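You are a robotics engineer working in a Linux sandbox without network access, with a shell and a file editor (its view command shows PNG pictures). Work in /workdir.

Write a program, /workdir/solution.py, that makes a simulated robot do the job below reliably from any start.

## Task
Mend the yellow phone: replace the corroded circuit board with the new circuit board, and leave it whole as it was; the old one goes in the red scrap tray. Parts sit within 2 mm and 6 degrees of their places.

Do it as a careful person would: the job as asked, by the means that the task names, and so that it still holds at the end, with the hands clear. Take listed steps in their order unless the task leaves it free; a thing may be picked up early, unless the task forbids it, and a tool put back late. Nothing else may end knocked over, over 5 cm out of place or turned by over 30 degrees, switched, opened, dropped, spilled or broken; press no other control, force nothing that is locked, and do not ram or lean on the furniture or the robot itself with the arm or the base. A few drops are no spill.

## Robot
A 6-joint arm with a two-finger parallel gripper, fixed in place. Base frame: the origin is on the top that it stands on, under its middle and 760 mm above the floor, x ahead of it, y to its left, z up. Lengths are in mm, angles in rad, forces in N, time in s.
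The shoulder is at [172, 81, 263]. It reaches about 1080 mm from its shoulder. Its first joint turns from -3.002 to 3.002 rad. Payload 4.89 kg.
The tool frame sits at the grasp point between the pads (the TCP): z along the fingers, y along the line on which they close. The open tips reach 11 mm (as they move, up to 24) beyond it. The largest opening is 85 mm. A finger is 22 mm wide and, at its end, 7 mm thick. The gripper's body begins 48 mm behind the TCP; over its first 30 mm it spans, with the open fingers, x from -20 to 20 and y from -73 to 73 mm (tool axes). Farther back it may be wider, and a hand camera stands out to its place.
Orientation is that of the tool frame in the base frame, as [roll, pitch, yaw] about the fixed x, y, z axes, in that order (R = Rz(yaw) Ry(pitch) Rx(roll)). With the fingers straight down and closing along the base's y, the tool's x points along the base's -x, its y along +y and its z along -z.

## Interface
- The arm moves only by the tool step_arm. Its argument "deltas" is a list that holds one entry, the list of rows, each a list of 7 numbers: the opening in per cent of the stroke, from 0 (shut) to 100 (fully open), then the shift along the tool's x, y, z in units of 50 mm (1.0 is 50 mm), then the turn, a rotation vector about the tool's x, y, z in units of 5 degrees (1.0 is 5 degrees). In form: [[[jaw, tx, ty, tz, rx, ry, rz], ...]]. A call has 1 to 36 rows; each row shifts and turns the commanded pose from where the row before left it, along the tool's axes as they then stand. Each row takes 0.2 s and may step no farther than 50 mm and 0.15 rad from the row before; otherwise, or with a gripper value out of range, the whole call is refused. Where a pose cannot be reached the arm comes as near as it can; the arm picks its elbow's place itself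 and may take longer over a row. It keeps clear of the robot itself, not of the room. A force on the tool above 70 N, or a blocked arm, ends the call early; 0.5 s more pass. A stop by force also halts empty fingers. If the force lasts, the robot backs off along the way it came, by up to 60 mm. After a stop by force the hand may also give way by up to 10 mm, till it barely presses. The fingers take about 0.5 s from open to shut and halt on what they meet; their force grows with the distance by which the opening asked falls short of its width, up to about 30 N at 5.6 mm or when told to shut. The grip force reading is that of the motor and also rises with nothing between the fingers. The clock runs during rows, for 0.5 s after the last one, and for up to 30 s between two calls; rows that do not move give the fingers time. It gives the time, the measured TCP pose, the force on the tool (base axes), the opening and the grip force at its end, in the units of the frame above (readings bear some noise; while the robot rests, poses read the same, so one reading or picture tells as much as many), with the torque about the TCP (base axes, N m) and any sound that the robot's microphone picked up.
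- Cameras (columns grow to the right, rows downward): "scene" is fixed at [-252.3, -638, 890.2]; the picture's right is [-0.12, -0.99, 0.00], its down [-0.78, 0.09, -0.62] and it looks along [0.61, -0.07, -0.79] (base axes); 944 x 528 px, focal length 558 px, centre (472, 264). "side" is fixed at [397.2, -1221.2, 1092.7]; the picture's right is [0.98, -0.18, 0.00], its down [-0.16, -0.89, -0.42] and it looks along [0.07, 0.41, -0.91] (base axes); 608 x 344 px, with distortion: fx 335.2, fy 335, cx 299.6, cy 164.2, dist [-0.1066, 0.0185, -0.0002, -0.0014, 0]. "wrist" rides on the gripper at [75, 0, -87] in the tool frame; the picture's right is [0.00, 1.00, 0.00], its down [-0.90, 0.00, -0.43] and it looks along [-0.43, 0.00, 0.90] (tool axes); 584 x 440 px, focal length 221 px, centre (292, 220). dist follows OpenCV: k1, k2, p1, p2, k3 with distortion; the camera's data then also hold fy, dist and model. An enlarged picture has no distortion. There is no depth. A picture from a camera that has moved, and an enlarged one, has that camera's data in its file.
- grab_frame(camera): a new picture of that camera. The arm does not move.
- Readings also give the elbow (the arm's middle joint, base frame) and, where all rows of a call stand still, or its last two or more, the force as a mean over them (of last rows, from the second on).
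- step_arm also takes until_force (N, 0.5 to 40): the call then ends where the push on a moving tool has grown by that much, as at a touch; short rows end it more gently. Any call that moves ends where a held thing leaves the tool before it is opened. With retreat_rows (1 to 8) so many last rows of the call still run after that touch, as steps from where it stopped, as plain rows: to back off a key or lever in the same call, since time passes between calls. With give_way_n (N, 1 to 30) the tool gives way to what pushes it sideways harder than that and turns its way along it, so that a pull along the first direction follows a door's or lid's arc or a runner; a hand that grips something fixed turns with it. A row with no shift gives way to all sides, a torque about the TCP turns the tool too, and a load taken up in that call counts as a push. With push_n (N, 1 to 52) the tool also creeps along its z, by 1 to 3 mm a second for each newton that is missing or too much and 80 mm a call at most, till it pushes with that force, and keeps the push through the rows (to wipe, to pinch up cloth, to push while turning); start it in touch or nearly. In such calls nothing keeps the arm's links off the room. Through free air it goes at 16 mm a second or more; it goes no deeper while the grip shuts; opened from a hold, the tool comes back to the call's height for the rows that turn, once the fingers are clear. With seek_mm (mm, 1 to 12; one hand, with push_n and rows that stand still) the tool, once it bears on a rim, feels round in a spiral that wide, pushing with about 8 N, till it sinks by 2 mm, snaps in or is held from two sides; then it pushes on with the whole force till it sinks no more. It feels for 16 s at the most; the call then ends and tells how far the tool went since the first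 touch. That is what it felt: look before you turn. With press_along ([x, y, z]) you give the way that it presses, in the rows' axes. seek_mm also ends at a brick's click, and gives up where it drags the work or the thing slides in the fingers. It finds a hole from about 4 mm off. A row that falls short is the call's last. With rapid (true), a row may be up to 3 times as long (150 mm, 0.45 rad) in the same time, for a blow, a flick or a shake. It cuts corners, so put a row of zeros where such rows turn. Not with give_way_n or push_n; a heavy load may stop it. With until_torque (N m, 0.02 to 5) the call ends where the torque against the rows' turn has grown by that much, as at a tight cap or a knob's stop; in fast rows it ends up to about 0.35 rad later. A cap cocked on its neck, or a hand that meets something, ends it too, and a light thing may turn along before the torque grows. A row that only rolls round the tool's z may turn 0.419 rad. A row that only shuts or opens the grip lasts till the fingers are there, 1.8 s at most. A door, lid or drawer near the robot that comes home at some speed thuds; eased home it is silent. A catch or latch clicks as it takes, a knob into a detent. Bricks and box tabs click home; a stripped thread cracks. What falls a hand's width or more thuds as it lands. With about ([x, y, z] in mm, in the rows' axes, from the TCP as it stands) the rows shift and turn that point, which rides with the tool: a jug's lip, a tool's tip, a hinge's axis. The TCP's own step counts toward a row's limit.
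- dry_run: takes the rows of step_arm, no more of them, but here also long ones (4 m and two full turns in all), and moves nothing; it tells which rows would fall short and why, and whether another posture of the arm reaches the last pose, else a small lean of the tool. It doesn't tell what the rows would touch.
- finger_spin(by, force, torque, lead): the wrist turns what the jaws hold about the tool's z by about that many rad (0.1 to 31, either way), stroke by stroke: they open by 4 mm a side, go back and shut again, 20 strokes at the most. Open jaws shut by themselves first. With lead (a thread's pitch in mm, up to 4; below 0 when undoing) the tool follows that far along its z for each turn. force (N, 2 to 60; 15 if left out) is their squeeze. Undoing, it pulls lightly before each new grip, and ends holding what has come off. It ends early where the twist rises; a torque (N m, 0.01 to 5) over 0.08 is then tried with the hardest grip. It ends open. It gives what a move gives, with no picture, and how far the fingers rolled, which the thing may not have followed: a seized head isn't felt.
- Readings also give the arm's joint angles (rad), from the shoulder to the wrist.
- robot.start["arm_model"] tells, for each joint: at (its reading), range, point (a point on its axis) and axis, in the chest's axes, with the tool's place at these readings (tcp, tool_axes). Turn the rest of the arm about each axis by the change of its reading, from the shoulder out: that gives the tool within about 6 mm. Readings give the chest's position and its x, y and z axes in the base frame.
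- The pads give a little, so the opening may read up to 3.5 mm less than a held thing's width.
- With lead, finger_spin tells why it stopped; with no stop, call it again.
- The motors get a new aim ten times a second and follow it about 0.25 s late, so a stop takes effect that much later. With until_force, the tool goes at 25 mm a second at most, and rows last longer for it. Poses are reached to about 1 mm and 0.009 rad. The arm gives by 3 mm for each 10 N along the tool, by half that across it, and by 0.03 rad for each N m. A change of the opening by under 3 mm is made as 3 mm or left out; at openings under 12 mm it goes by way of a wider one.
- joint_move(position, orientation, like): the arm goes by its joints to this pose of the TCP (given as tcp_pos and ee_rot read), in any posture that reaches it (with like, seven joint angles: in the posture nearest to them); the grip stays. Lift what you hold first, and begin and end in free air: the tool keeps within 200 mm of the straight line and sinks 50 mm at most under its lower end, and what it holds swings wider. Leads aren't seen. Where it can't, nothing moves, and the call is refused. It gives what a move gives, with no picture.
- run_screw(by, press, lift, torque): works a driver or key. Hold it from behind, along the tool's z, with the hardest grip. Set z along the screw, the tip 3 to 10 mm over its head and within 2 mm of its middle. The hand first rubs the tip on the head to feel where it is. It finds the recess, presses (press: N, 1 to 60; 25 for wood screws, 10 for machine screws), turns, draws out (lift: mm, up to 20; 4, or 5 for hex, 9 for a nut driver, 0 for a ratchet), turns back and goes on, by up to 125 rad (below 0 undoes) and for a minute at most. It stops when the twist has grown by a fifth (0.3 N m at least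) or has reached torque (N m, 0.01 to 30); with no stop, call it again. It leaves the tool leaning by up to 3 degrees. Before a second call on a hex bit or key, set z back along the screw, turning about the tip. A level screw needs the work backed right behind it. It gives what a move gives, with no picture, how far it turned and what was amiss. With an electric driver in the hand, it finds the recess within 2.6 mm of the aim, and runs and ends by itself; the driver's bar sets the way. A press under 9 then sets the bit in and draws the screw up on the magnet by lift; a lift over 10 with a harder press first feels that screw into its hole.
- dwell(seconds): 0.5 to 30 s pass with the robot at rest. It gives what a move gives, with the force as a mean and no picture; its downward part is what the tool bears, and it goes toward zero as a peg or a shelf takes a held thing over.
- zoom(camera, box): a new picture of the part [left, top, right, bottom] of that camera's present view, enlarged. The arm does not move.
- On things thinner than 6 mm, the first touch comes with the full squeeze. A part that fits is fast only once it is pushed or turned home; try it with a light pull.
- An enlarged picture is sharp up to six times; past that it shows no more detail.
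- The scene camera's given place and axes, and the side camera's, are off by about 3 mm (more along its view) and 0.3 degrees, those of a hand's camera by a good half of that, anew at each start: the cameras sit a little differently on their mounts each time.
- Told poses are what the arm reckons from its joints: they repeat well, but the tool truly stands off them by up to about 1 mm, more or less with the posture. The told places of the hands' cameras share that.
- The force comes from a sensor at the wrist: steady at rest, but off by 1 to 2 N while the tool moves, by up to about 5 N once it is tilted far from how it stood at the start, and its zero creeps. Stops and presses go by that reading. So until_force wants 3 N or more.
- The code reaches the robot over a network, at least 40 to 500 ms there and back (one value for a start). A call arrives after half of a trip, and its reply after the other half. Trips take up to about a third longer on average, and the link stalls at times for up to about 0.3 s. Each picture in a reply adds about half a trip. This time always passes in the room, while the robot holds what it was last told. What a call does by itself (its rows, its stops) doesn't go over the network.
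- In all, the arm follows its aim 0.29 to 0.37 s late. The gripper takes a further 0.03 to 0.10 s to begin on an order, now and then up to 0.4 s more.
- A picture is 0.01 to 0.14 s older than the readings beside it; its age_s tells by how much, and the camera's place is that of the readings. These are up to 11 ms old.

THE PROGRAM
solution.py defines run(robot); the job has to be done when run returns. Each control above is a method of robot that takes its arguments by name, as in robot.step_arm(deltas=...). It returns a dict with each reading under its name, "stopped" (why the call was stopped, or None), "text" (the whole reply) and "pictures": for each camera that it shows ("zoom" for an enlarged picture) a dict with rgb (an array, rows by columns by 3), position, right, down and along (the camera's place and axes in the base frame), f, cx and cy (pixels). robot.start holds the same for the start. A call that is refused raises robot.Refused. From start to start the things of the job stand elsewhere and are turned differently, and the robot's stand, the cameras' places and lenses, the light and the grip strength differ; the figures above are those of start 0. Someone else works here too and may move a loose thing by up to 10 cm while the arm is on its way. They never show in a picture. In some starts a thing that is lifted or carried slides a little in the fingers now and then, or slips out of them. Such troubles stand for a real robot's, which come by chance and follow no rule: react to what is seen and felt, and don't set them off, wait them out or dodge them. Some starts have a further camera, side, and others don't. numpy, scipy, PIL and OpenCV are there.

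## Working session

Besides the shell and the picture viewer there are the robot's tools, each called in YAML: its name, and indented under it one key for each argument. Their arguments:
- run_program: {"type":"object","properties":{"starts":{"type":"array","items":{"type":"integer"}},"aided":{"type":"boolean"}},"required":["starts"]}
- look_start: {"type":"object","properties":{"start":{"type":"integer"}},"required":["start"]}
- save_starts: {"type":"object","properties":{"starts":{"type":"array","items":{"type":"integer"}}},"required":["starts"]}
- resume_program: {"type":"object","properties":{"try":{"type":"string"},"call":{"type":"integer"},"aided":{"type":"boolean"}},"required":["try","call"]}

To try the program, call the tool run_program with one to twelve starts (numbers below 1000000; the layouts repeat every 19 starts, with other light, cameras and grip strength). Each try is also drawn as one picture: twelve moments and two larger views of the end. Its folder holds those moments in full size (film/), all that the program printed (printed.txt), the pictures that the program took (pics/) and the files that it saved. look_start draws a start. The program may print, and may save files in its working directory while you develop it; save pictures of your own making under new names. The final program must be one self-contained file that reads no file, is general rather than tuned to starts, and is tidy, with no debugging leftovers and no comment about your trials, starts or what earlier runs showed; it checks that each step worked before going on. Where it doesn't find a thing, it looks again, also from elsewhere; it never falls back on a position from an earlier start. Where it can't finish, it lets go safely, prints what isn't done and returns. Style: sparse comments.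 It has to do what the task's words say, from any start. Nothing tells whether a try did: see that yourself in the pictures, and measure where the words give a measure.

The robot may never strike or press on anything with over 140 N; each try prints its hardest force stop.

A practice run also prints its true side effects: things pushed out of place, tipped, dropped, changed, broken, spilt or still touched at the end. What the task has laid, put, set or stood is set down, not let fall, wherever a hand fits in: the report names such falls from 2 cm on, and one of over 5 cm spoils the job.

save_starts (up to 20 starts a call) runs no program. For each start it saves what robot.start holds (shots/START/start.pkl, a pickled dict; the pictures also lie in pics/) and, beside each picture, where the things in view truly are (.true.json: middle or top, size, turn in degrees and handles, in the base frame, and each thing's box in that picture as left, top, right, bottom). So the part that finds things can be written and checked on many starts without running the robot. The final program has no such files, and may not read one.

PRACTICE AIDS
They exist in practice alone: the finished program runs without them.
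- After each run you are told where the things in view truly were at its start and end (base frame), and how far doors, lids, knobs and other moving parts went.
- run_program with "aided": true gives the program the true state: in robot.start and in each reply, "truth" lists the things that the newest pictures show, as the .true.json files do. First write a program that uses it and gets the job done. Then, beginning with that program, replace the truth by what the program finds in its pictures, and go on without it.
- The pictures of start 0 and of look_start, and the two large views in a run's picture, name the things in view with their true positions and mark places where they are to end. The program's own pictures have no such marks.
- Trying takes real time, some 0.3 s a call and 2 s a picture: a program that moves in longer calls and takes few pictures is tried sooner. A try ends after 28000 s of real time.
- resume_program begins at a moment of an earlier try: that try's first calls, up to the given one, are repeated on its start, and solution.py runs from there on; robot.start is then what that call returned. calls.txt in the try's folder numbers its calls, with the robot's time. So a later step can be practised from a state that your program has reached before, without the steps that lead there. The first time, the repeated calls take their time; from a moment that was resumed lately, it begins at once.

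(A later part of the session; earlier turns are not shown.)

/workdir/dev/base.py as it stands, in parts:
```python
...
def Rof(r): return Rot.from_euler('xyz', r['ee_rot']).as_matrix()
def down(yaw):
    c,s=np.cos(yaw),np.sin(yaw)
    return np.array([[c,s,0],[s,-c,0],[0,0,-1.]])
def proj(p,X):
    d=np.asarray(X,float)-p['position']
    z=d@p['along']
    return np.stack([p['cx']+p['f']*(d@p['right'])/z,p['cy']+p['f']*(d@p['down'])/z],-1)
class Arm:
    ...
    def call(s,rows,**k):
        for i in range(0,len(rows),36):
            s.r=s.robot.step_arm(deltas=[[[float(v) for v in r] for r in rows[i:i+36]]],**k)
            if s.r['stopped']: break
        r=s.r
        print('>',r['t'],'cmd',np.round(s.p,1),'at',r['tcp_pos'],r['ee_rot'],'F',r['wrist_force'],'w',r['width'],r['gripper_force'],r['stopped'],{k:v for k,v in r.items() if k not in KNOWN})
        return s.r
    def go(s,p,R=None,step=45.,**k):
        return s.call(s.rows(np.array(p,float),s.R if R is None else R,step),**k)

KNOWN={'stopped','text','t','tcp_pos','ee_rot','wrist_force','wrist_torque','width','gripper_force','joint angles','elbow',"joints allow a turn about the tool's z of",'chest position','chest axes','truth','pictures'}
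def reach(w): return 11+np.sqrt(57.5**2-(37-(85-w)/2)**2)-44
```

```bash
cd /workdir; sed -i 's/def reach(w): return 11+/def reach(w): return 10.55+/' dev/base.py; cat >> dev/base.py <<'EOF'
def fine(a,p,R=None,tol=.45,n=4):
    p=np.array(p,float); a.go(p,R)
    for k in range(n):
        e=p-np.array(a.r['tcp_pos'])
        if np.abs(e).max()<tol: break
        a.p=p-e*.8; a.go(p)
def zoom_on(robot,a,pts,cam='wrist'):
    Rt=Rof(a.r); pos=np.array(a.r['tcp_pos'])+Rt@[75,0,-87]
    p=dict(position=pos,right=Rt@[0,1,0],down=Rt@[-.9024,0,-.431],along=Rt@[-.431,0,.9024],f=220.9,cx=292,cy=220)
    uv=proj(p,pts); lo=np.maximum(uv.min(0),0); hi=np.minimum(uv.max(0),[584,440])
    return robot.zoom(camera=cam,box=[int(lo[0]),int(lo[1]),int(hi[0]),int(hi[1])])
def boxpts(c,h): return np.array([[c[0]+i*h[0],c[1]+j*h[1],c[2]] for i in(-1,1) for j in(-1,1)])
EOF
cat dev/base.py > solution.py; cat >> solution.py <<'EOF'
def run(robot):
    a=Arm(robot)
    seen={}; log=[]
    def tr(r,tag):
        for t in r.get('truth',[]):
            if any(k in t['name'] for k in('board','camera','battery pack','louds','shell','red scrap')):
                t={k:v for k,v in t.items() if k not in('box','size')}
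                if seen.get(t['name'])!=t: print('   T',t)
                seen[t['name']]=t
        log.append((tag,{k:v for k,v in r.items()}))
    def shots(tag,c,h,yaws=(np.pi/2,np.pi,-np.pi/2),subs=()):
        a.jaw=100
        for yaw in yaws:
            R=down(yaw)
            a.go(np.array([c[0],c[1],max(c[2]+35,75)])-R[:,0]*(50 if yaw!=np.pi else 10),R)
            tr(zoom_on(robot,a,boxpts(c,h)),tag)
            for cc,hh in subs: tr(zoom_on(robot,a,boxpts(cc,hh)),tag+'_sub')
        if len(yaws)>1: a.go(a.p,down(np.pi))
        a.go(a.p,down(np.pi/2))
    def move(tag,xy,w,tip,foot,to,h,drop=8):
        a.jaw=(w+9)/.85
        z=tip+reach(w)
        a.go([*xy,z+25])
        fine(a,[*xy,z])
        a.jaw=max(0,(w-8)/.85)
        a.call([[a.jaw,0,0,0,0,0,0]]*3)
        tr(zoom_on(robot,a,boxpts((*xy,foot+4),h)),tag+'_grip')
        tr(robot.zoom(camera='scene',box=[400,180,556,268]),tag+'_scene')
        a.go(a.p+[0,0,8],step=1)
        tr(zoom_on(robot,a,boxpts((*xy,foot+12),h)),tag+'_held')
        a.go(a.p+[0,0,10])
        a.go([*to,a.p[2]])
        a.go([*to,z-foot+drop+3],step=15)
        a.go([*to,z-foot+drop-3],step=1,until_force=4)
        a.p=np.array(a.r['tcp_pos'])
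        a.jaw=(w+8)/.85
        a.call([[a.jaw,0,0,0,0,0,0]]*2)
        a.go([*to,80])
    a.go([630,-20,150],down(np.pi/2))
    P=(630,-20,45)
    subs=(((630,-57,45),(32,28)),((630,22,45),(32,28)))
    shots('shell',P,(45,80))
    move('shell',(630,-20),58,38,36,(520,35),(36,70))
    shots('open',P,(34,68),subs=subs)
    move('battery',(630,-11),45,42.5,41,(520,-80),(32,38))
    move('speaker',(630,28),51,42.5,40.3,(730,60),(34,24))
    move('cover',(630,-57),51,42.5,40.3,(730,-80),(34,30))
    shots('old',P,(34,68),subs=subs)
    move('block',(630,-67),12,42.3,40.3,(730,0),(15,15))
    move('old',(630,-20),51,37.3,38.5,(830,-20),(34,68),12)
    shots('chassis',P,(34,68),subs=subs)
    shots('speaker',(730,60,14),(32,20))
    shots('block',(730,0,14),(12,12))
    shots('cover',(730,-80,14),(32,28))
    shots('battery',(520,-80,14),(30,36))
    shots('new',(425,-20,17),(32,66),subs=(((425,-57,17),(32,28)),((425,22,17),(32,28))))
    shots('tray',(830,-20,25),(80,100),yaws=(np.pi/2,))
    pickle.dump(log,open('log.pkl','wb'))
EOF
```

```text
(no output)
```

run_program:
  starts: [1]
  aided: true

```text
start 1: the program ran to its end; ended at 306 s after 186 calls; force stops 0; side effects: none; picture: runs/006_start1/film.png
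truly, at the start (base frame, mm): new circuit board middle [425.0, -20.0, 17.0], turned 180.0 degrees; phone shell middle [630.0, -20.0, 43.0], turned 180.0 degrees; red scrap tray top [830.0, -20.0, 12.0], turned 180.0 degrees
truly, at the end (base frame, mm): new circuit board middle [425.0, -20.0, 17.0], turned 180.0 degrees; camera block middle [731.0, 0.0, 11.0], turned -180.0 degrees; battery pack middle [521.0, -80.0, 11.0], turned 180.0 degrees; camera cover middle [730.0, -80.0, 12.0], turned -180.0 degrees; loudspeaker middle [730.0, 57.0, 12.0], turned -180.0 degrees; phone shell middle [520.0, 35.0, 15.0], turned 180.0 degrees; corroded circuit board middle [794.0, -29.0, 17.0], turned -179.0 degrees; red scrap tray top [793.0, -28.0, 16.0], turned -180.0 degrees; scrap tray middle [793.0, -28.0, 23.0], turned -180.0 degrees; phone holder middle [630.0, -20.0, 26.0], turned 180.0 degrees; blue repair mat middle [630.0, -10.0, 8.0], turned 180.0 degrees; opening strip middle [869.0, -330.0, 12.0], turned -175.0 degrees; speaker module middle [1027.0, -262.0, 18.0], turned 180.0 degrees; tweezer leg middle [917.0, -339.0, 16.0], turned to -0.0 degrees (shut 0.0, open 3.0); pointed spudger middle [897.0, -380.0, 15.0], turned -171.0 degrees; opened phone middle [1027.0, -325.0, 16.0], turned 180.0 degrees
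truly, parts that move: wallet flap turns from 178 (shut) to 0 (open) degrees: 0 at the start, 0 to 0 on the way, 0 at the end; tweezer leg turns from 0 (shut) to 3 (open) degrees: -0 at the start, -0 to -0 on the way, -0 at the end; temperature dial turns from 0 (shut) to 120 (open) degrees: 0 at the start, 0 to 0 on the way, 0 at the end; battery clip turns from 0 (shut) to 100 (open) degrees: -0 at the start, -0 to -0 on the way, -0 at the end
, -0.0, 74.6] [-3.138, -0.003, 3.141] F [-0.2, -1.2, 0.4] w 85.2 0.1 None {}
> 236.0 cmd [730.  50.  75.] at [730.0, 49.5, 74.4] [3.138, 0.003, -1.572] F [-0.2, -0.2, 0.7] w 85.2 0.2 None {}
> 240.2 cmd [730.  50.  75.] at [730.0, 50.0, 74.4] [3.142, 0.004, 3.138] F [1.3, -1.1, 0.4] w 85.2 0.0 None {}
> 243.7 cmd [730.  50.  75.] at [730.1, 50.1, 74.7] [3.14, 0.004, 1.567] F [1.0, -0.9, 0.1] w 85.2 0.0 None {}
> 246.4 cmd [ 730. -130.   75.] at [729.6, -130.4, 74.5] [3.14, 0.002, 1.569] F [0.0, -0.6, 0.3] w 85.2 0.1 None {}
> 251.3 cmd [740. -80.  75.] at [739.8, -80.3, 74.5] [3.14, 0.002, 3.139] F [-0.5, -0.9, 0.7] w 85.2 0.1 None {}
> 255.2 cmd [730. -30.  75.] at [729.8, -30.5, 74.9] [3.138, 0.0, -1.573] F [0.8, -0.4, 0.7] w 85.2 0.0 None {}
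   T {'name': 'corroded circuit board', 'centre': [794.0, -29.0, 17.0], 'yaw': -179.0, 'tilt': 5, 'foot_top_z': [13.0, 21.0]}
> 259.3 cmd [730. -30.  75.] at [729.8, -30.4, 74.8] [-3.14, 0.002, -3.141] F [1.1, -0.6, 0.3] w 85.2 0.1 None {}
> 262.8 cmd [730. -30.  75.] at [729.9, -30.3, 74.6] [-3.14, 0.0, 1.569] F [-0.1, -0.4, 0.7] w 85.2 0.1 None {}
> 265.1 cmd [ 520. -130.   75.] at [519.6, -130.2, 75.0] [3.14, -0.004, 1.569] F [0.7, -0.2, 0.1] w 85.2 0.1 None {}
> 269.0 cmd [530. -80.  75.] at [529.5, -80.8, 74.9] [-3.136, -0.001, 3.141] F [0.1, -0.7, 0.4] w 85.2 0.0 None {}
> 272.9 cmd [520. -30.  75.] at [519.9, -30.6, 75.1] [3.14, -0.002, -1.572] F [0.4, -0.4, 0.3] w 85.2 0.1 None {}
> 276.9 cmd [520. -30.  75.] at [519.9, -30.7, 74.9] [-3.14, -0.002, -3.14] F [0.1, -0.6, 1.2] w 85.2 0.1 None {}
> 280.3 cmd [520. -30.  75.] at [519.8, -30.7, 74.7] [-3.141, 0.002, 1.572] F [0.2, -0.5, 0.4] w 85.2 0.0 None {}
> 282.0 cmd [425. -70.  75.] at [424.8, -70.7, 74.9] [3.138, 0.0, 1.574] F [1.3, -0.1, 0.0] w 85.2 0.1 None {}
> 287.0 cmd [435. -20.  75.] at [434.4, -20.5, 74.5] [3.139, -0.004, 3.14] F [0.4, -0.5, 1.1] w 85.2 0.0 None {}
> 292.0 cmd [425.  30.  75.] at [424.5, 29.1, 74.9] [3.14, -0.002, -1.573] F [1.0, -0.1, 0.9] w 85.2 0.2 None {}
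> 297.0 cmd [425.  30.  75.] at [424.4, 29.0, 74.6] [-3.138, -0.002, 3.138] F [0.3, -0.4, 0.3] w 85.2 0.1 None {}
> 300.4 cmd [425.  30.  75.] at [424.4, 28.9, 75.0] [-3.14, 0.003, 1.567] F [-0.4, -0.4, 0.9] w 85.2 0.0 None {}
> 303.5 cmd [830. -70.  75.] at [829.6, -70.7, 75.1] [-3.138, 0.0, 1.569] F [0.3, -0.3, 0.8] w 85.2 0.2 None {}
> 305.4 cmd [830. -70.  75.] at [829.5, -70.7, 75.0] [3.141, 0.002, 1.569] F [0.2, 0.0, 0.5] w 85.2 0.0 None {'mean force': [0.23, 0.2, 0.64]}
```

```bash
cd /workdir; grep -v 'None {}$' runs/006_start1/printed.txt | sed "s/'mean force'/mf/; s/{'stopped in.*//; s/the force on the tool changed.*/TOUCH/; s/'name': //; s/'centre': //; s/'foot_top_z': //" | cut -c1-170 | head -70; python3 -c "
import pickle
L=pickle.load(open('runs/006_start1/log.pkl','rb'))
print([(i,t) for i,(t,r) in enumerate(L)])"
```

```text
   T {'new circuit board', [425.0, -20.0, 17.0], 'yaw': 180.0, 'tilt': 0, [15.0, 18.0]}
   T {'phone shell', [630.0, -20.0, 43.0], 'yaw': 180.0, 'tilt': 0, [36.0, 50.0]}
   T {'red scrap tray', 'top': [830.0, -20.0, 12.0], 'yaw': 180.0}
> 24.8 cmd [630. -20.  57.] at [629.5, -19.8, 57.3] [3.141, 0.002, 1.569] F [0.2, -0.8, 0.8] w 58.1 32.5 None {mf: [0.24, -0.99, 0.98]}
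> 28.6 cmd [630. -20.  65.] at [629.5, -19.9, 65.1] [3.141, 0.002, 1.569] F [0.8, -0.4, 0.3] w 58.1 32.6 None {'heard': 'pop'}
   T {'phone shell', [630.0, -20.0, 50.0], 'yaw': 180.0, 'tilt': 0, [43.0, 57.0]}
> 35.6 cmd [520.  35.  26.] at [520.0, 34.9, 29.8] [3.141, 0.002, 1.569] F [0.3, -0.8, 0.5] w 58.1 32.0 stopped in row 6: TOUCH
> 37.3 cmd [520.   34.9  29.8] at [519.9, 34.9, 29.8] [3.141, 0.002, 1.569] F [0.5, -0.6, 0.7] w 66.0 0.1 None {mf: [0.49, -0.66, 0.61]}
   T {'camera block', [630.0, -67.0, 43.0], 'yaw': 180.0, 'tilt': 0, [40.0, 47.0]}
   T {'battery pack', [630.0, -11.0, 44.0], 'yaw': 180.0, 'tilt': 0, [41.0, 47.0]}
   T {'camera cover', [630.0, -57.0, 44.0], 'yaw': 180.0, 'tilt': 0, [40.0, 48.0]}
   T {'loudspeaker', [630.0, 26.0, 44.0], 'yaw': 180.0, 'tilt': 0, [40.0, 48.0]}
   T {'phone shell', [520.0, 35.0, 15.0], 'yaw': 180.0, 'tilt': 0, [8.0, 22.0]}
   T {'corroded circuit board', [630.0, -20.0, 40.0], 'yaw': 180.0, 'tilt': 0, [39.0, 42.0]}
> 70.2 cmd [630. -11.  64.] at [630.1, -10.8, 63.9] [-3.138, -0.002, 1.571] F [0.4, -0.1, 1.6] w 44.9 31.6 None {mf: [-0.07, -0.12, 1.68]}
   T {'battery pack', [631.0, -11.0, 44.0], 'yaw': 180.0, 'tilt': 0, [41.0, 47.0]}
   T {'corroded circuit board', [630.0, -20.0, 40.0], 'yaw': 180.0, 'tilt': 0, [38.0, 42.0]}
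   T {'battery pack', [631.0, -11.0, 53.0], 'yaw': 180.0, 'tilt': 0, [50.0, 56.0]}
   T {'corroded circuit board', [630.0, -20.0, 40.0], 'yaw': 180.0, 'tilt': 0, [39.0, 42.0]}
> 81.6 cmd [520. -80.  28.] at [520.3, -79.7, 30.4] [-3.138, -0.002, 1.571] F [0.7, -1.0, 0.7] w 44.9 32.1 stopped in row 6: TOUCH
> 83.3 cmd [520.3 -79.7  30.4] at [520.3, -79.7, 30.4] [-3.138, -0.002, 1.571] F [0.7, -1.2, 0.2] w 54.0 0.0 None {mf: [0.74, -1.13, 0.23]}
> 89.8 cmd [630.  28.  63.] at [629.9, 28.1, 62.8] [-3.141, -0.002, 1.571] F [0.6, 0.2, 0.8] w 50.9 32.6 None {mf: [0.72, 0.19, 0.63], 'heard': 'pop'}
   T {'loudspeaker', [630.0, 26.0, 44.0], 'yaw': 180.0, 'tilt': 0, [40.0, 47.0]}
   T {'corroded circuit board', [630.0, -20.0, 40.0], 'yaw': 180.0, 'tilt': 0, [38.0, 42.0]}
   T {'battery pack', [521.0, -80.0, 11.0], 'yaw': 180.0, 'tilt': 0, [8.0, 14.0]}
   T {'camera cover', [630.0, -57.0, 44.0], 'yaw': -180.0, 'tilt': 0, [40.0, 48.0]}
   T {'loudspeaker', [631.0, 25.0, 52.0], 'yaw': 180.0, 'tilt': 0, [48.0, 55.0]}
   T {'corroded circuit board', [630.0, -20.0, 40.0], 'yaw': 180.0, 'tilt': 0, [39.0, 42.0]}
> 101.1 cmd [730.   60.   27.7] at [730.0, 59.6, 30.8] [-3.141, 0.0, 1.571] F [0.8, -0.3, 1.0] w 50.9 32.8 stopped in row 6: TOUCH
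> 102.8 cmd [730.   59.6  30.8] at [730.0, 59.6, 30.8] [-3.141, -0.002, 1.571] F [0.7, 0.0, 1.1] w 59.3 0.1 None {mf: [0.65, -0.14, 0.89]}
> 110.0 cmd [630. -57.  63.] at [629.6, -56.7, 62.6] [-3.14, -0.002, 1.571] F [0.8, -0.6, 0.7] w 50.9 32.4 None {mf: [0.02, -0.9, 0.62]}
   T {'camera cover', [630.0, -57.0, 44.0], 'yaw': 180.0, 'tilt': 0, [40.0, 48.0]}
   T {'loudspeaker', [730.0, 57.0, 12.0], 'yaw': 180.0, 'tilt': 0, [8.0, 15.0]}
> 113.8 cmd [630. -57.  71.] at [629.7, -56.5, 71.2] [-3.14, -0.002, 1.571] F [1.0, -0.4, -0.2] w 50.9 32.6 None {'heard': 'pop'}
   T {'camera cover', [630.0, -57.0, 52.0], 'yaw': -180.0, 'tilt': 0, [49.0, 56.0]}
> 121.3 cmd [730.  -80.   27.7] at [729.5, -79.9, 30.3] [-3.14, -0.002, 1.571] F [-0.4, -0.1, 2.3] w 50.9 32.2 stopped in row 6: TOUCH
> 122.9 cmd [729.5 -79.9  30.3] at [729.5, -79.9, 30.3] [-3.14, -0.002, 1.571] F [-0.1, -0.3, 1.4] w 59.3 0.1 None {mf: [-0.28, -0.01, 1.44]}
   T {'camera cover', [730.0, -80.0, 12.0], 'yaw': -180.0, 'tilt': 0, [8.0, 15.0]}
> 149.3 cmd [630.  -67.   66.3] at [630.1, -66.7, 66.3] [3.142, 0.0, 1.571] F [0.3, -0.7, 1.0] w 12.0 24.2 None {mf: [0.38, -0.4, 0.92]}
   T {'camera block', [631.0, -67.0, 43.0], 'yaw': -180.0, 'tilt': 0, [40.0, 47.0]}
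   T {'corroded circuit board', [630.0, -20.0, 40.0], 'yaw': -180.0, 'tilt': 0, [38.0, 42.0]}
   T {'camera block', [631.0, -67.0, 51.0], 'yaw': -180.0, 'tilt': 0, [48.0, 55.0]}
> 160.6 cmd [730.   0.  31.] at [730.6, 0.5, 34.1] [3.14, 0.002, 1.571] F [1.3, -0.1, 0.4] w 12.0 24.4 stopped in row 6: TOUCH
> 162.2 cmd [7.306e+02 5.000e-01 3.410e+01] at [730.7, 0.5, 34.1] [3.14, 0.002, 1.571] F [1.2, 0.2, 0.1] w 19.9 0.1 None {mf: [1.1, -0.24, 0.15]}
> 173.3 cmd [630.  -20.   57.8] at [629.6, -19.7, 57.9] [3.14, 0.0, 1.571] F [0.7, -0.4, 0.3] w 51.1 32.1 None {mf: [0.2, -0.38, 0.46]}
   T {'camera block', [731.0, 0.0, 11.0], 'yaw': -180.0, 'tilt': 0, [8.0, 15.0]}
   T {'corroded circuit board', [630.0, -20.0, 40.0], 'yaw': -180.0, 'tilt': 0, [39.0, 42.0]}
   T {'corroded circuit board', [630.0, -20.0, 48.0], 'yaw': -180.0, 'tilt': 0, [46.0, 50.0]}
> 184.7 cmd [830.  -20.   28.3] at [830.0, -19.7, 32.8] [3.141, 0.0, 1.571] F [0.9, -0.6, 1.3] w 51.1 32.3 stopped in row 6: TOUCH
> 186.3 cmd [830.  -19.7  32.8] at [830.0, -19.7, 32.5] [3.141, 0.0, 1.571] F [1.0, 0.0, 0.0] w 58.8 0.0 None {mf: [0.95, -0.23, 0.25]}
   T {'loudspeaker', [730.0, 57.0, 12.0], 'yaw': -180.0, 'tilt': 0, [8.0, 15.0]}
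   T {'red scrap tray', 'top': [793.0, -28.0, 16.0], 'yaw': -180.0}
   T {'corroded circuit board', [794.0, -29.0, 17.0], 'yaw': -179.0, 'tilt': 5, [13.0, 21.0]}
> 305.4 cmd [830. -70.  75.] at [829.5, -70.7, 75.0] [3.141, 0.002, 1.569] F [0.2, 0.0, 0.5] w 85.2 0.0 None {mf: [0.23, 0.2, 0.64]}
[(0, 'shell'), (1, 'shell'), (2, 'shell'), (3, 'shell_grip'), (4, 'shell_scene'), (5, 'shell_held'), (6, 'open'), (7, 'open_sub'), (8, 'open_sub'), (9, 'open'), (10, 'open_sub'), (11, 'open_sub'), (12, 'open'), (13, 'open_sub'), (14, 'open_sub'), (15, 'battery_grip'), (16, 'battery_scene'), (17, 'battery_held'), (18, 'speaker_grip'), (19, 'speaker_scene'), (20, 'speaker_held'), (21, 'cover_grip'), (22, 'cover_scene'), (23, 'cover_held'), (24, 'old'), (25, 'old_sub'), (26, 'old_sub'), (27, 'old'), (28, 'old_sub'), (29, 'old_sub'), (30, 'old'), (31, 'old_sub'), (32, 'old_sub'), (33, 'block_grip'), (34, 'block_scene'), (35, 'block_held'), (36, 'old_grip'), (37, 'old_scene'), (38, 'old_held'), (39, 'chassis'), (40, 'chassis_sub'), (41, 'chassis_sub'), (42, 'chassis'), (43, 'chassis_sub'), (44, 'chassis_sub'), (45, 'chassis'), (46, 'chassis_sub'), (47, 'chassis_sub'), (48, 'speaker'), (49, 'speaker'), (50, 'speaker'), (51, 'block'), (52, 'block'), (53, 'block'), (54, 'cover'), (55, 'cover'), (56, 'cover'), (57, 'battery'), (58, 'battery'), (59, 'battery'), (60, 'new'), (61, 'new_sub'), (62, 'new_sub'), (63, 'new'), (64, 'new_sub'), (65, 'new_sub'), (66, 'new'), (67, 'new_sub'), (68, 'new_sub'), (69, 'tray')]
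```

```bash
cd /workdir; cat > dev/lm.py <<'EOF'
import sys,pickle,cv2,numpy as np
# lm.py log cols idx...
L=pickle.load(open(sys.argv[1],'rb')); cols=int(sys.argv[2])
ims=[]
for i in map(int,sys.argv[3:]):
    t,r=L[i]; im=list(r['pictures'].values())[0]['rgb'][:,:,::-1].copy()
    im=cv2.resize(im,(584,int(im.shape[0]*584/im.shape[1])))
    cv2.putText(im,f'{i} {t}',(4,14),0,.5,(0,255,255),1); ims.append(im)
H=max(i.shape[0] for i in ims); W=584
M=np.zeros((H*((len(ims)+cols-1)//cols),W*cols,3),np.uint8)
for k,i in enumerate(ims): M[(k//cols)*H:(k//cols)*H+i.shape[0],(k%cols)*W:(k%cols)*W+i.shape[1]]=i
cv2.imwrite('/tmp/m.png',M)
EOF
python3 dev/lm.py runs/006_start1/log.pkl 3 5 17 20 23 35 38 48 54 69 40 41 51
```

```text
(no output)
```

View /tmp/m.png

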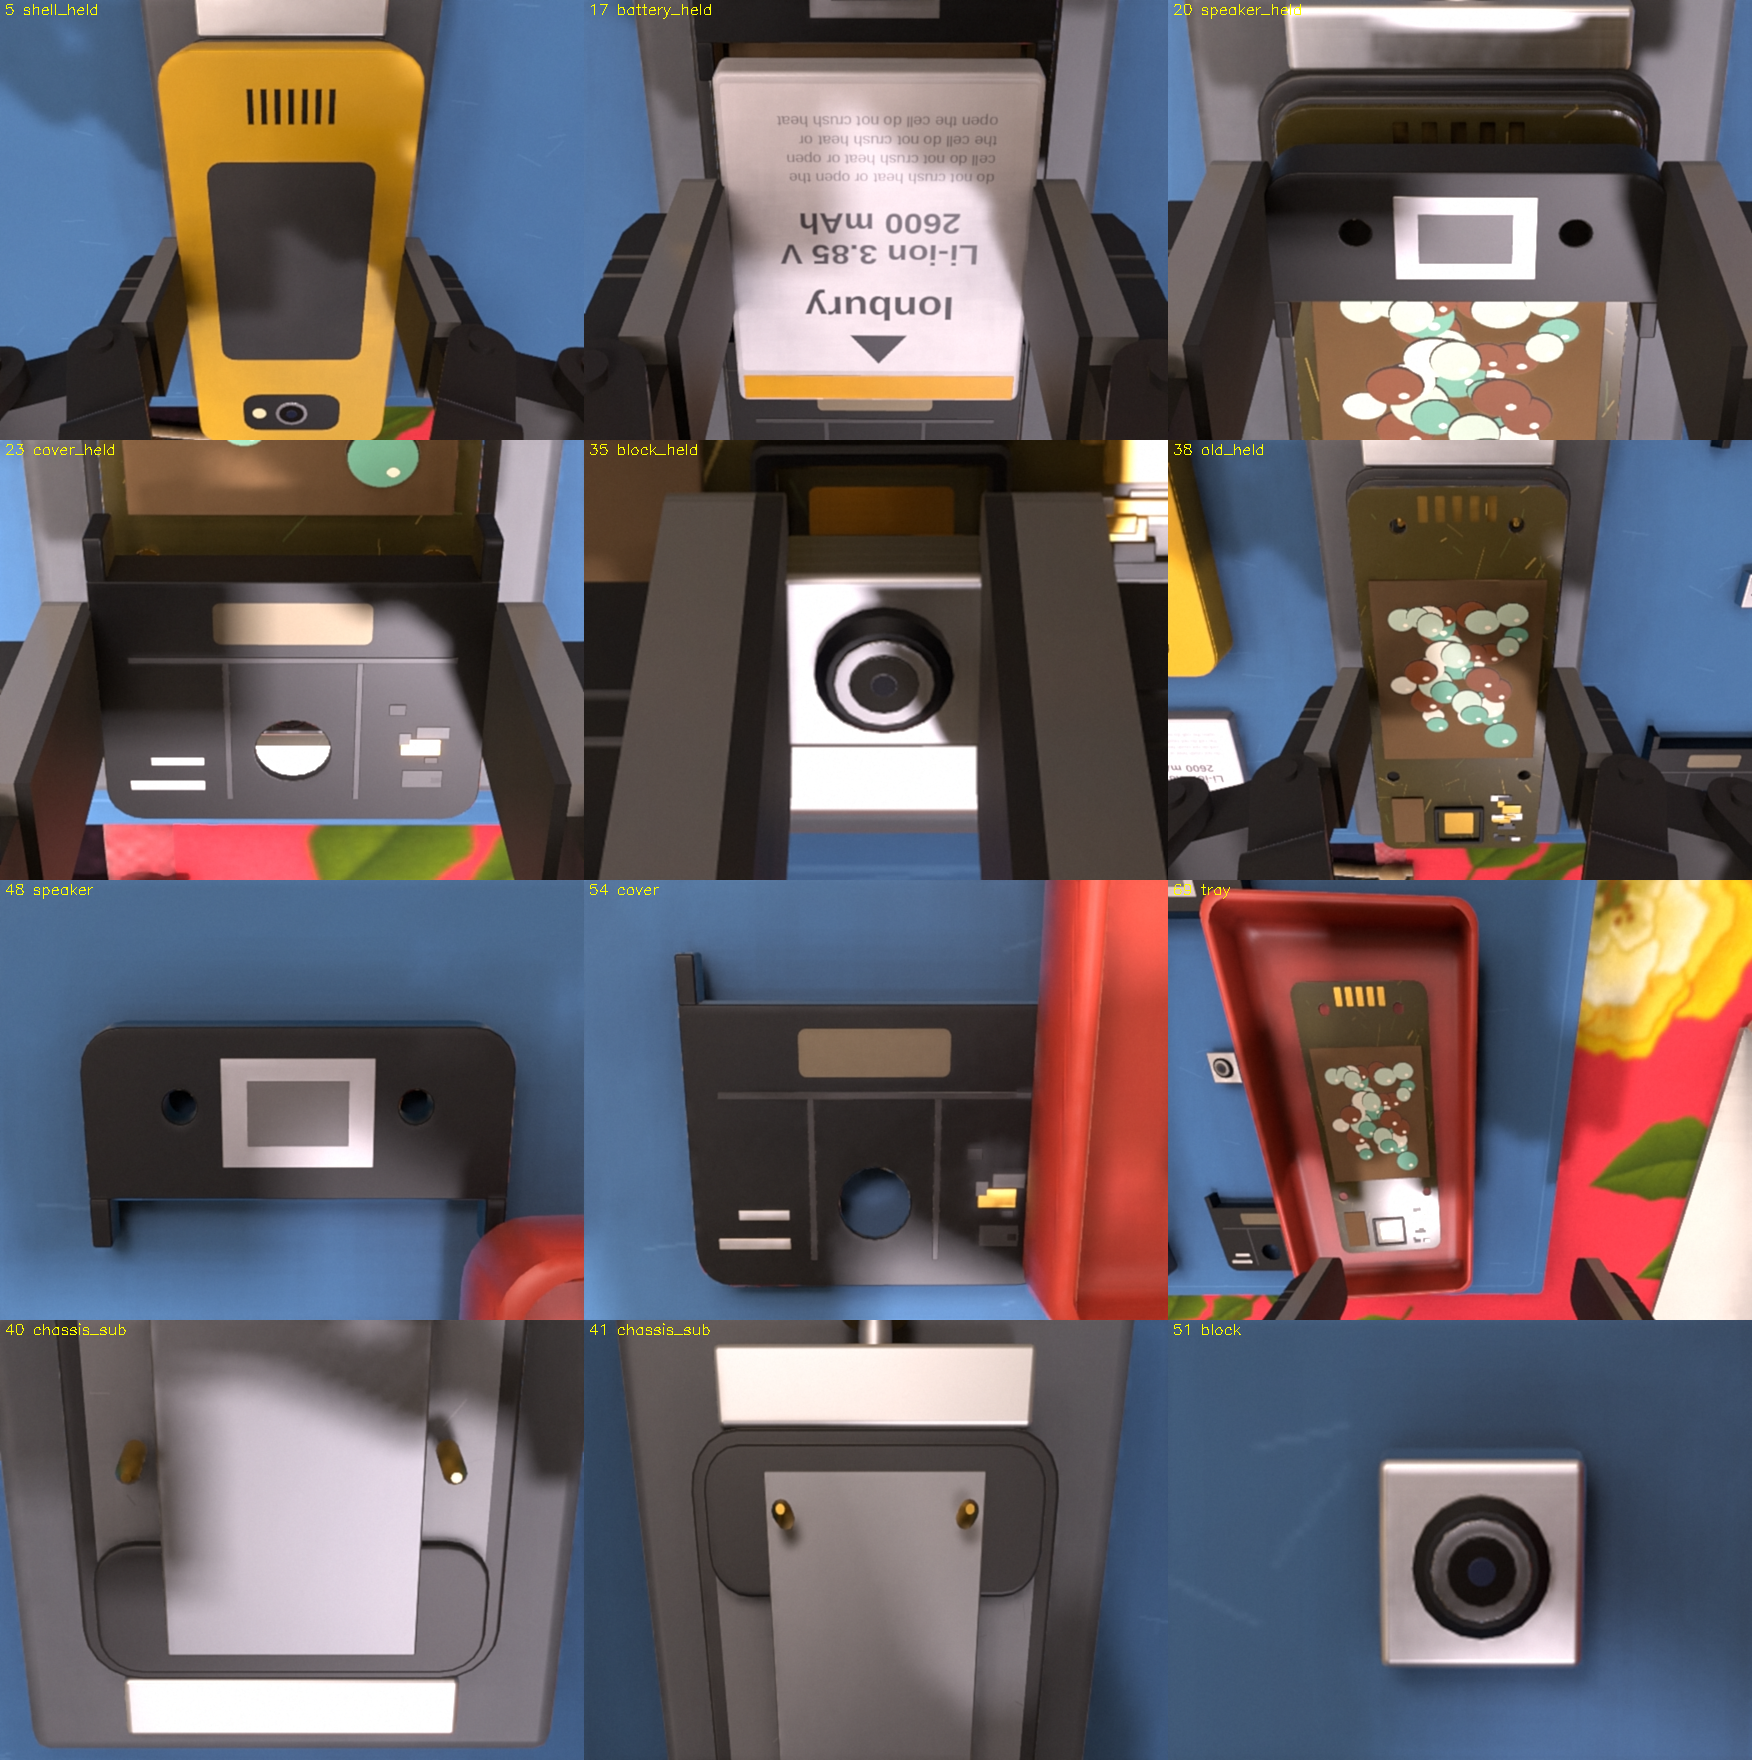

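```bash
cd /workdir; cat > dev/ortho0.py <<'EOF'
import pickle,cv2,numpy as np,sys
from scipy.spatial.transform import Rotation as Rot
from scipy.optimize import least_squares
L=pickle.load(open('/workdir/runs/006_start1/log.pkl','rb'))
def cam(i,d):
    p=L[i][1]['pictures']['zoom']; R=np.stack([p['right'],p['down'],p['along']],1)
    return R@Rot.from_rotvec(d[3:]).as_matrix(),p['position']+R@d[:3],p
def proj(i,d,X):
    R,c,p=cam(i,d); q=(X-c)@R
    return np.stack([p['cx']+p['f']*q[...,0]/q[...,2]-.5,p['cy']+p['f']*q[...,1]/q[...,2]-.5],-1)
def back(i,d,uv,z):
    R,c,p=cam(i,d); r=np.c_[(uv[:,0]+.5-p['cx'])/p['f'],(uv[:,1]+.5-p['cy'])/p['f'],np.ones(len(uv))]@R.T
    return c+r*((z-c[2])/r[:,2])[:,None]
def ortho(i,d,c,h,s):
    x,y=np.meshgrid(np.arange(-h[0]*s,h[0]*s+1)/s,-np.arange(-h[1]*s,h[1]*s+1)/s)
    uv=proj(i,d,np.stack([x+c[0],y+c[1],x*0+c[2]],-1)).astype(np.float32)
    return cv2.remap(L[i][1]['pictures']['zoom']['rgb'],uv[...,0],uv[...,1],cv2.INTER_CUBIC)
def grid(im,h,s,step=5):
    im=im[:,:,::-1].copy(); o=im.copy()
    for x in range(-int(h[0])//step*step,int(h[0])+1,step):
        X=int((x+h[0])*s); cv2.line(o,(X,0),(X,im.shape[0]),(0,255,0),1); 
        if x%10==0: cv2.putText(im,str(x),(X-8,12),0,.4,(0,0,255),1);cv2.putText(o,str(x),(X-8,12),0,.4,(0,0,255),1)
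    for y in range(-int(h[1])//step*step,int(h[1])+1,step):
        Y=int((h[1]-y)*s); cv2.line(o,(0,Y),(im.shape[1],Y),(0,255,0),1)
        if y%10==0: cv2.putText(im,str(y),(0,Y+4),0,.4,(0,0,255),1);cv2.putText(o,str(y),(0,Y+4),0,.4,(0,0,255),1)
    return cv2.addWeighted(im,.8,o,.2,0)
if __name__=='__main__':
    # calibrate from planar patches seen from three sides
    sets=[((0,1,2),(630,-20,50),(24,56)),((6,9,12),(630,-11,47),(20,26)),((24,27,30),(630,-11,41),(20,26)),((57,58,59),(520.5,-80,14),(20,26))]
    d=np.zeros(6); zs=[s[1][2] for s in sets]
    for it in range(3):
        M=[]
        for k,(ids,c,h) in enumerate(sets):
            c=(c[0],c[1],zs[k]); s=6
            g=[cv2.cvtColor(ortho(i,d,c,h,s),cv2.COLOR_RGB2GRAY).astype(np.float32) for i in ids]
            g=[cv2.GaussianBlur(a,(0,0),1.5)-cv2.GaussianBlur(a,(0,0),8) for a in g]
            for j in (1,2):
                (dx,dy),_=cv2.phaseCorrelate(g[0].copy(),g[j].copy())
                W=np.float32([[1,0,dx],[0,1,dy]])
                cc,W=cv2.findTransformECC(g[0],g[j],W,cv2.MOTION_AFFINE,(3,100,1e-6),None,1)
                P=np.array([[a*h[0]*s,b*h[1]*s] for a in(.3,1.7) for b in(.3,1.7)]); Q=P@W[:,:2].T+W[:,2]
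                f=lambda P:np.c_[c[0]+P[:,0]/s-h[0],c[1]+h[1]-P[:,1]/s,np.full(4,c[2])]
                M.append((k,ids[0],ids[j],proj(ids[0],d,f(P)),proj(ids[j],d,f(Q))))
        def res(x):
            return np.concatenate([(back(a,x[:6],A,x[6+k])-back(b,x[:6],B,x[6+k]))[:,:2].ravel() for k,a,b,A,B in M]+[(x[6:7]-50)*3,x[3:6]*10])
        r=least_squares(res,np.r_[d,zs],x_scale=[1,1,1,.003,.003,.003,1,1,1,1]); d=r.x[:6]; zs=r.x[6:]
        print(r.x.round(4),r.fun.std())
    np.save('/tmp/d.npy',d)
    a=grid(ortho(0,d,(630,-20,50),(35,66),9),(35,66),9)
    b=grid(ortho(6,d,(630,-20,47.5),(35,66),9),(35,66),9)
    c=grid(ortho(60,d,(425,-20,16.6),(35,66),9),(35,66),9)
    cv2.imwrite('/tmp/m.png',np.hstack([a,b,c]))
EOF
python3 dev/ortho0.py
```

```text
Traceback (most recent call last):
  File "/workdir/dev/ortho0.py", line 40, in <module>
    cc,W=cv2.findTransformECC(g[0],g[j],W,cv2.MOTION_AFFINE,(3,100,1e-6),None,1)
         ~~~~~~~~~~~~~~~~~~~~^^^^^^^^^^^^^^^^^^^^^^^^^^^^^^^^^^^^^^^^^^^^^^^^^^^
cv2.error: OpenCV(4.12.0) /io/opencv/modules/video/src/ecc.cpp:589: error: (-7:Iterations do not converge) The algorithm stopped before its convergence. The correlation is going to be minimized. Images may be uncorrelated or non-overlapped in function 'findTransformECC'
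```

View /tmp/m.png

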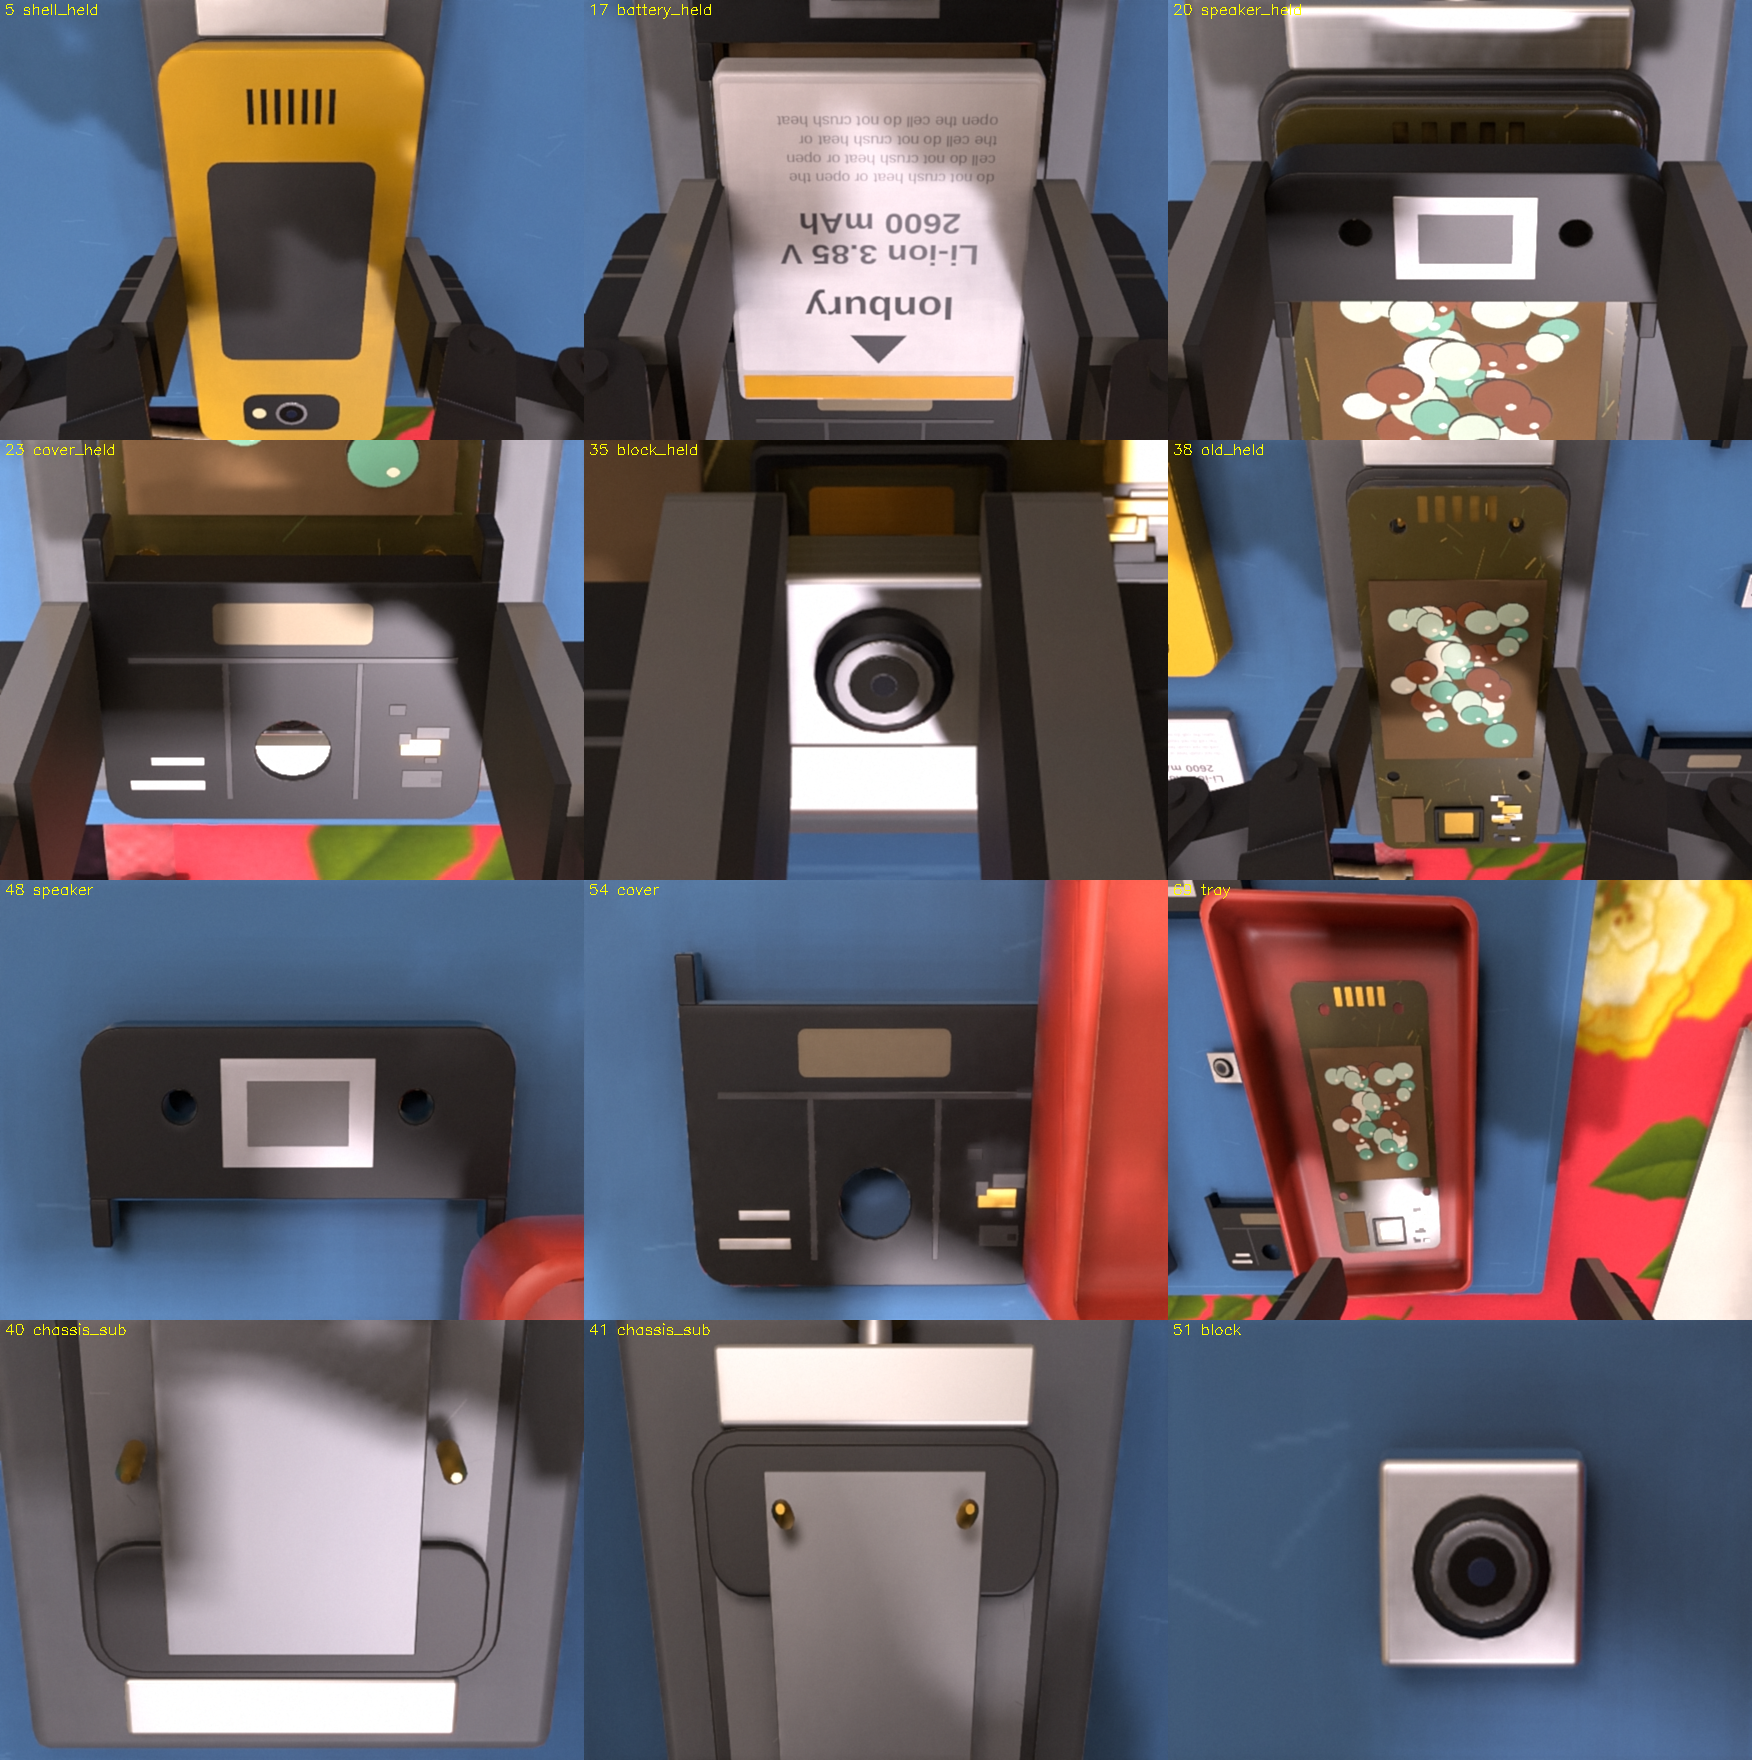

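```bash
cd /workdir; python3 - <<'EOF'
s=open('dev/ortho0.py').read()
s=s.replace("""(dx,dy),_=cv2.phaseCorrelate(g[0].copy(),g[j].copy())""","""m=cv2.matchTemplate(g[j],g[0][35:-35,35:-35],cv2.TM_CCOEFF_NORMED); dx,dy=np.array(cv2.minMaxLoc(m)[3])-35; print(k,j,dx/s,dy/s,m.max())""")
s=s.replace("""                cc,W=cv2.findTransformECC(g[0],g[j],W,cv2.MOTION_AFFINE,(3,100,1e-6),None,1)
""","""                if m.max()<.6: continue
                cc,W=cv2.findTransformECC(g[0],g[j],W,cv2.MOTION_AFFINE,(3,100,1e-6),None,1)
""")
open('dev/ortho0.py','w').write(s)
EOF
rm /tmp/m.png; python3 dev/ortho0.py
```

```text
0 1 -1.1666666666666667 -0.5 0.94353825
0 2 -0.3333333333333333 -0.5 0.9588096
1 1 -0.5 -0.5 0.9852795
1 2 -0.16666666666666666 -0.6666666666666666 0.9844125
2 1 -0.5 -0.5 0.97925156
2 2 -0.3333333333333333 -0.8333333333333334 0.9875182
3 1 -0.3333333333333333 -0.6666666666666666 0.9844401
3 2 -0.3333333333333333 -0.8333333333333334 0.9884156
[-3.23000e-02  7.17900e-01 -3.31000e+00  1.00000e-03 -1.00000e-03
  7.00000e-04  5.00001e+01  4.76751e+01  4.18508e+01  1.44794e+01] 0.0813298305014093
0 1 -0.16666666666666666 -0.16666666666666666 0.9491148
0 2 0.0 -0.16666666666666666 0.9647213
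1 1 0.16666666666666666 0.0 0.97213405
1 2 0.16666666666666666 0.16666666666666666 0.9775045
2 1 0.0 0.0 0.9902911
2 2 0.0 0.0 0.98653233
3 1 0.0 0.0 0.9914264
3 2 0.0 0.0 0.9911001
[-3.14000e-02  7.47400e-01 -3.31520e+00  1.20000e-03 -1.00000e-03
  6.00000e-04  5.00002e+01  4.76870e+01  4.18589e+01  1.44737e+01] 0.07828020970449566
0 1 -0.16666666666666666 -0.16666666666666666 0.94858086
0 2 0.0 -0.16666666666666666 0.9648043
1 1 0.16666666666666666 0.0 0.97116584
1 2 0.16666666666666666 0.16666666666666666 0.97800267
2 1 0.0 0.0 0.9903018
2 2 0.0 0.0 0.98680216
3 1 0.0 0.0 0.9911816
3 2 0.0 0.0 0.991722
[-3.18000e-02  7.51400e-01 -3.31630e+00  1.30000e-03 -1.00000e-03
  6.00000e-04  5.00002e+01  4.76885e+01  4.18597e+01  1.44721e+01] 0.07806233177448049
```

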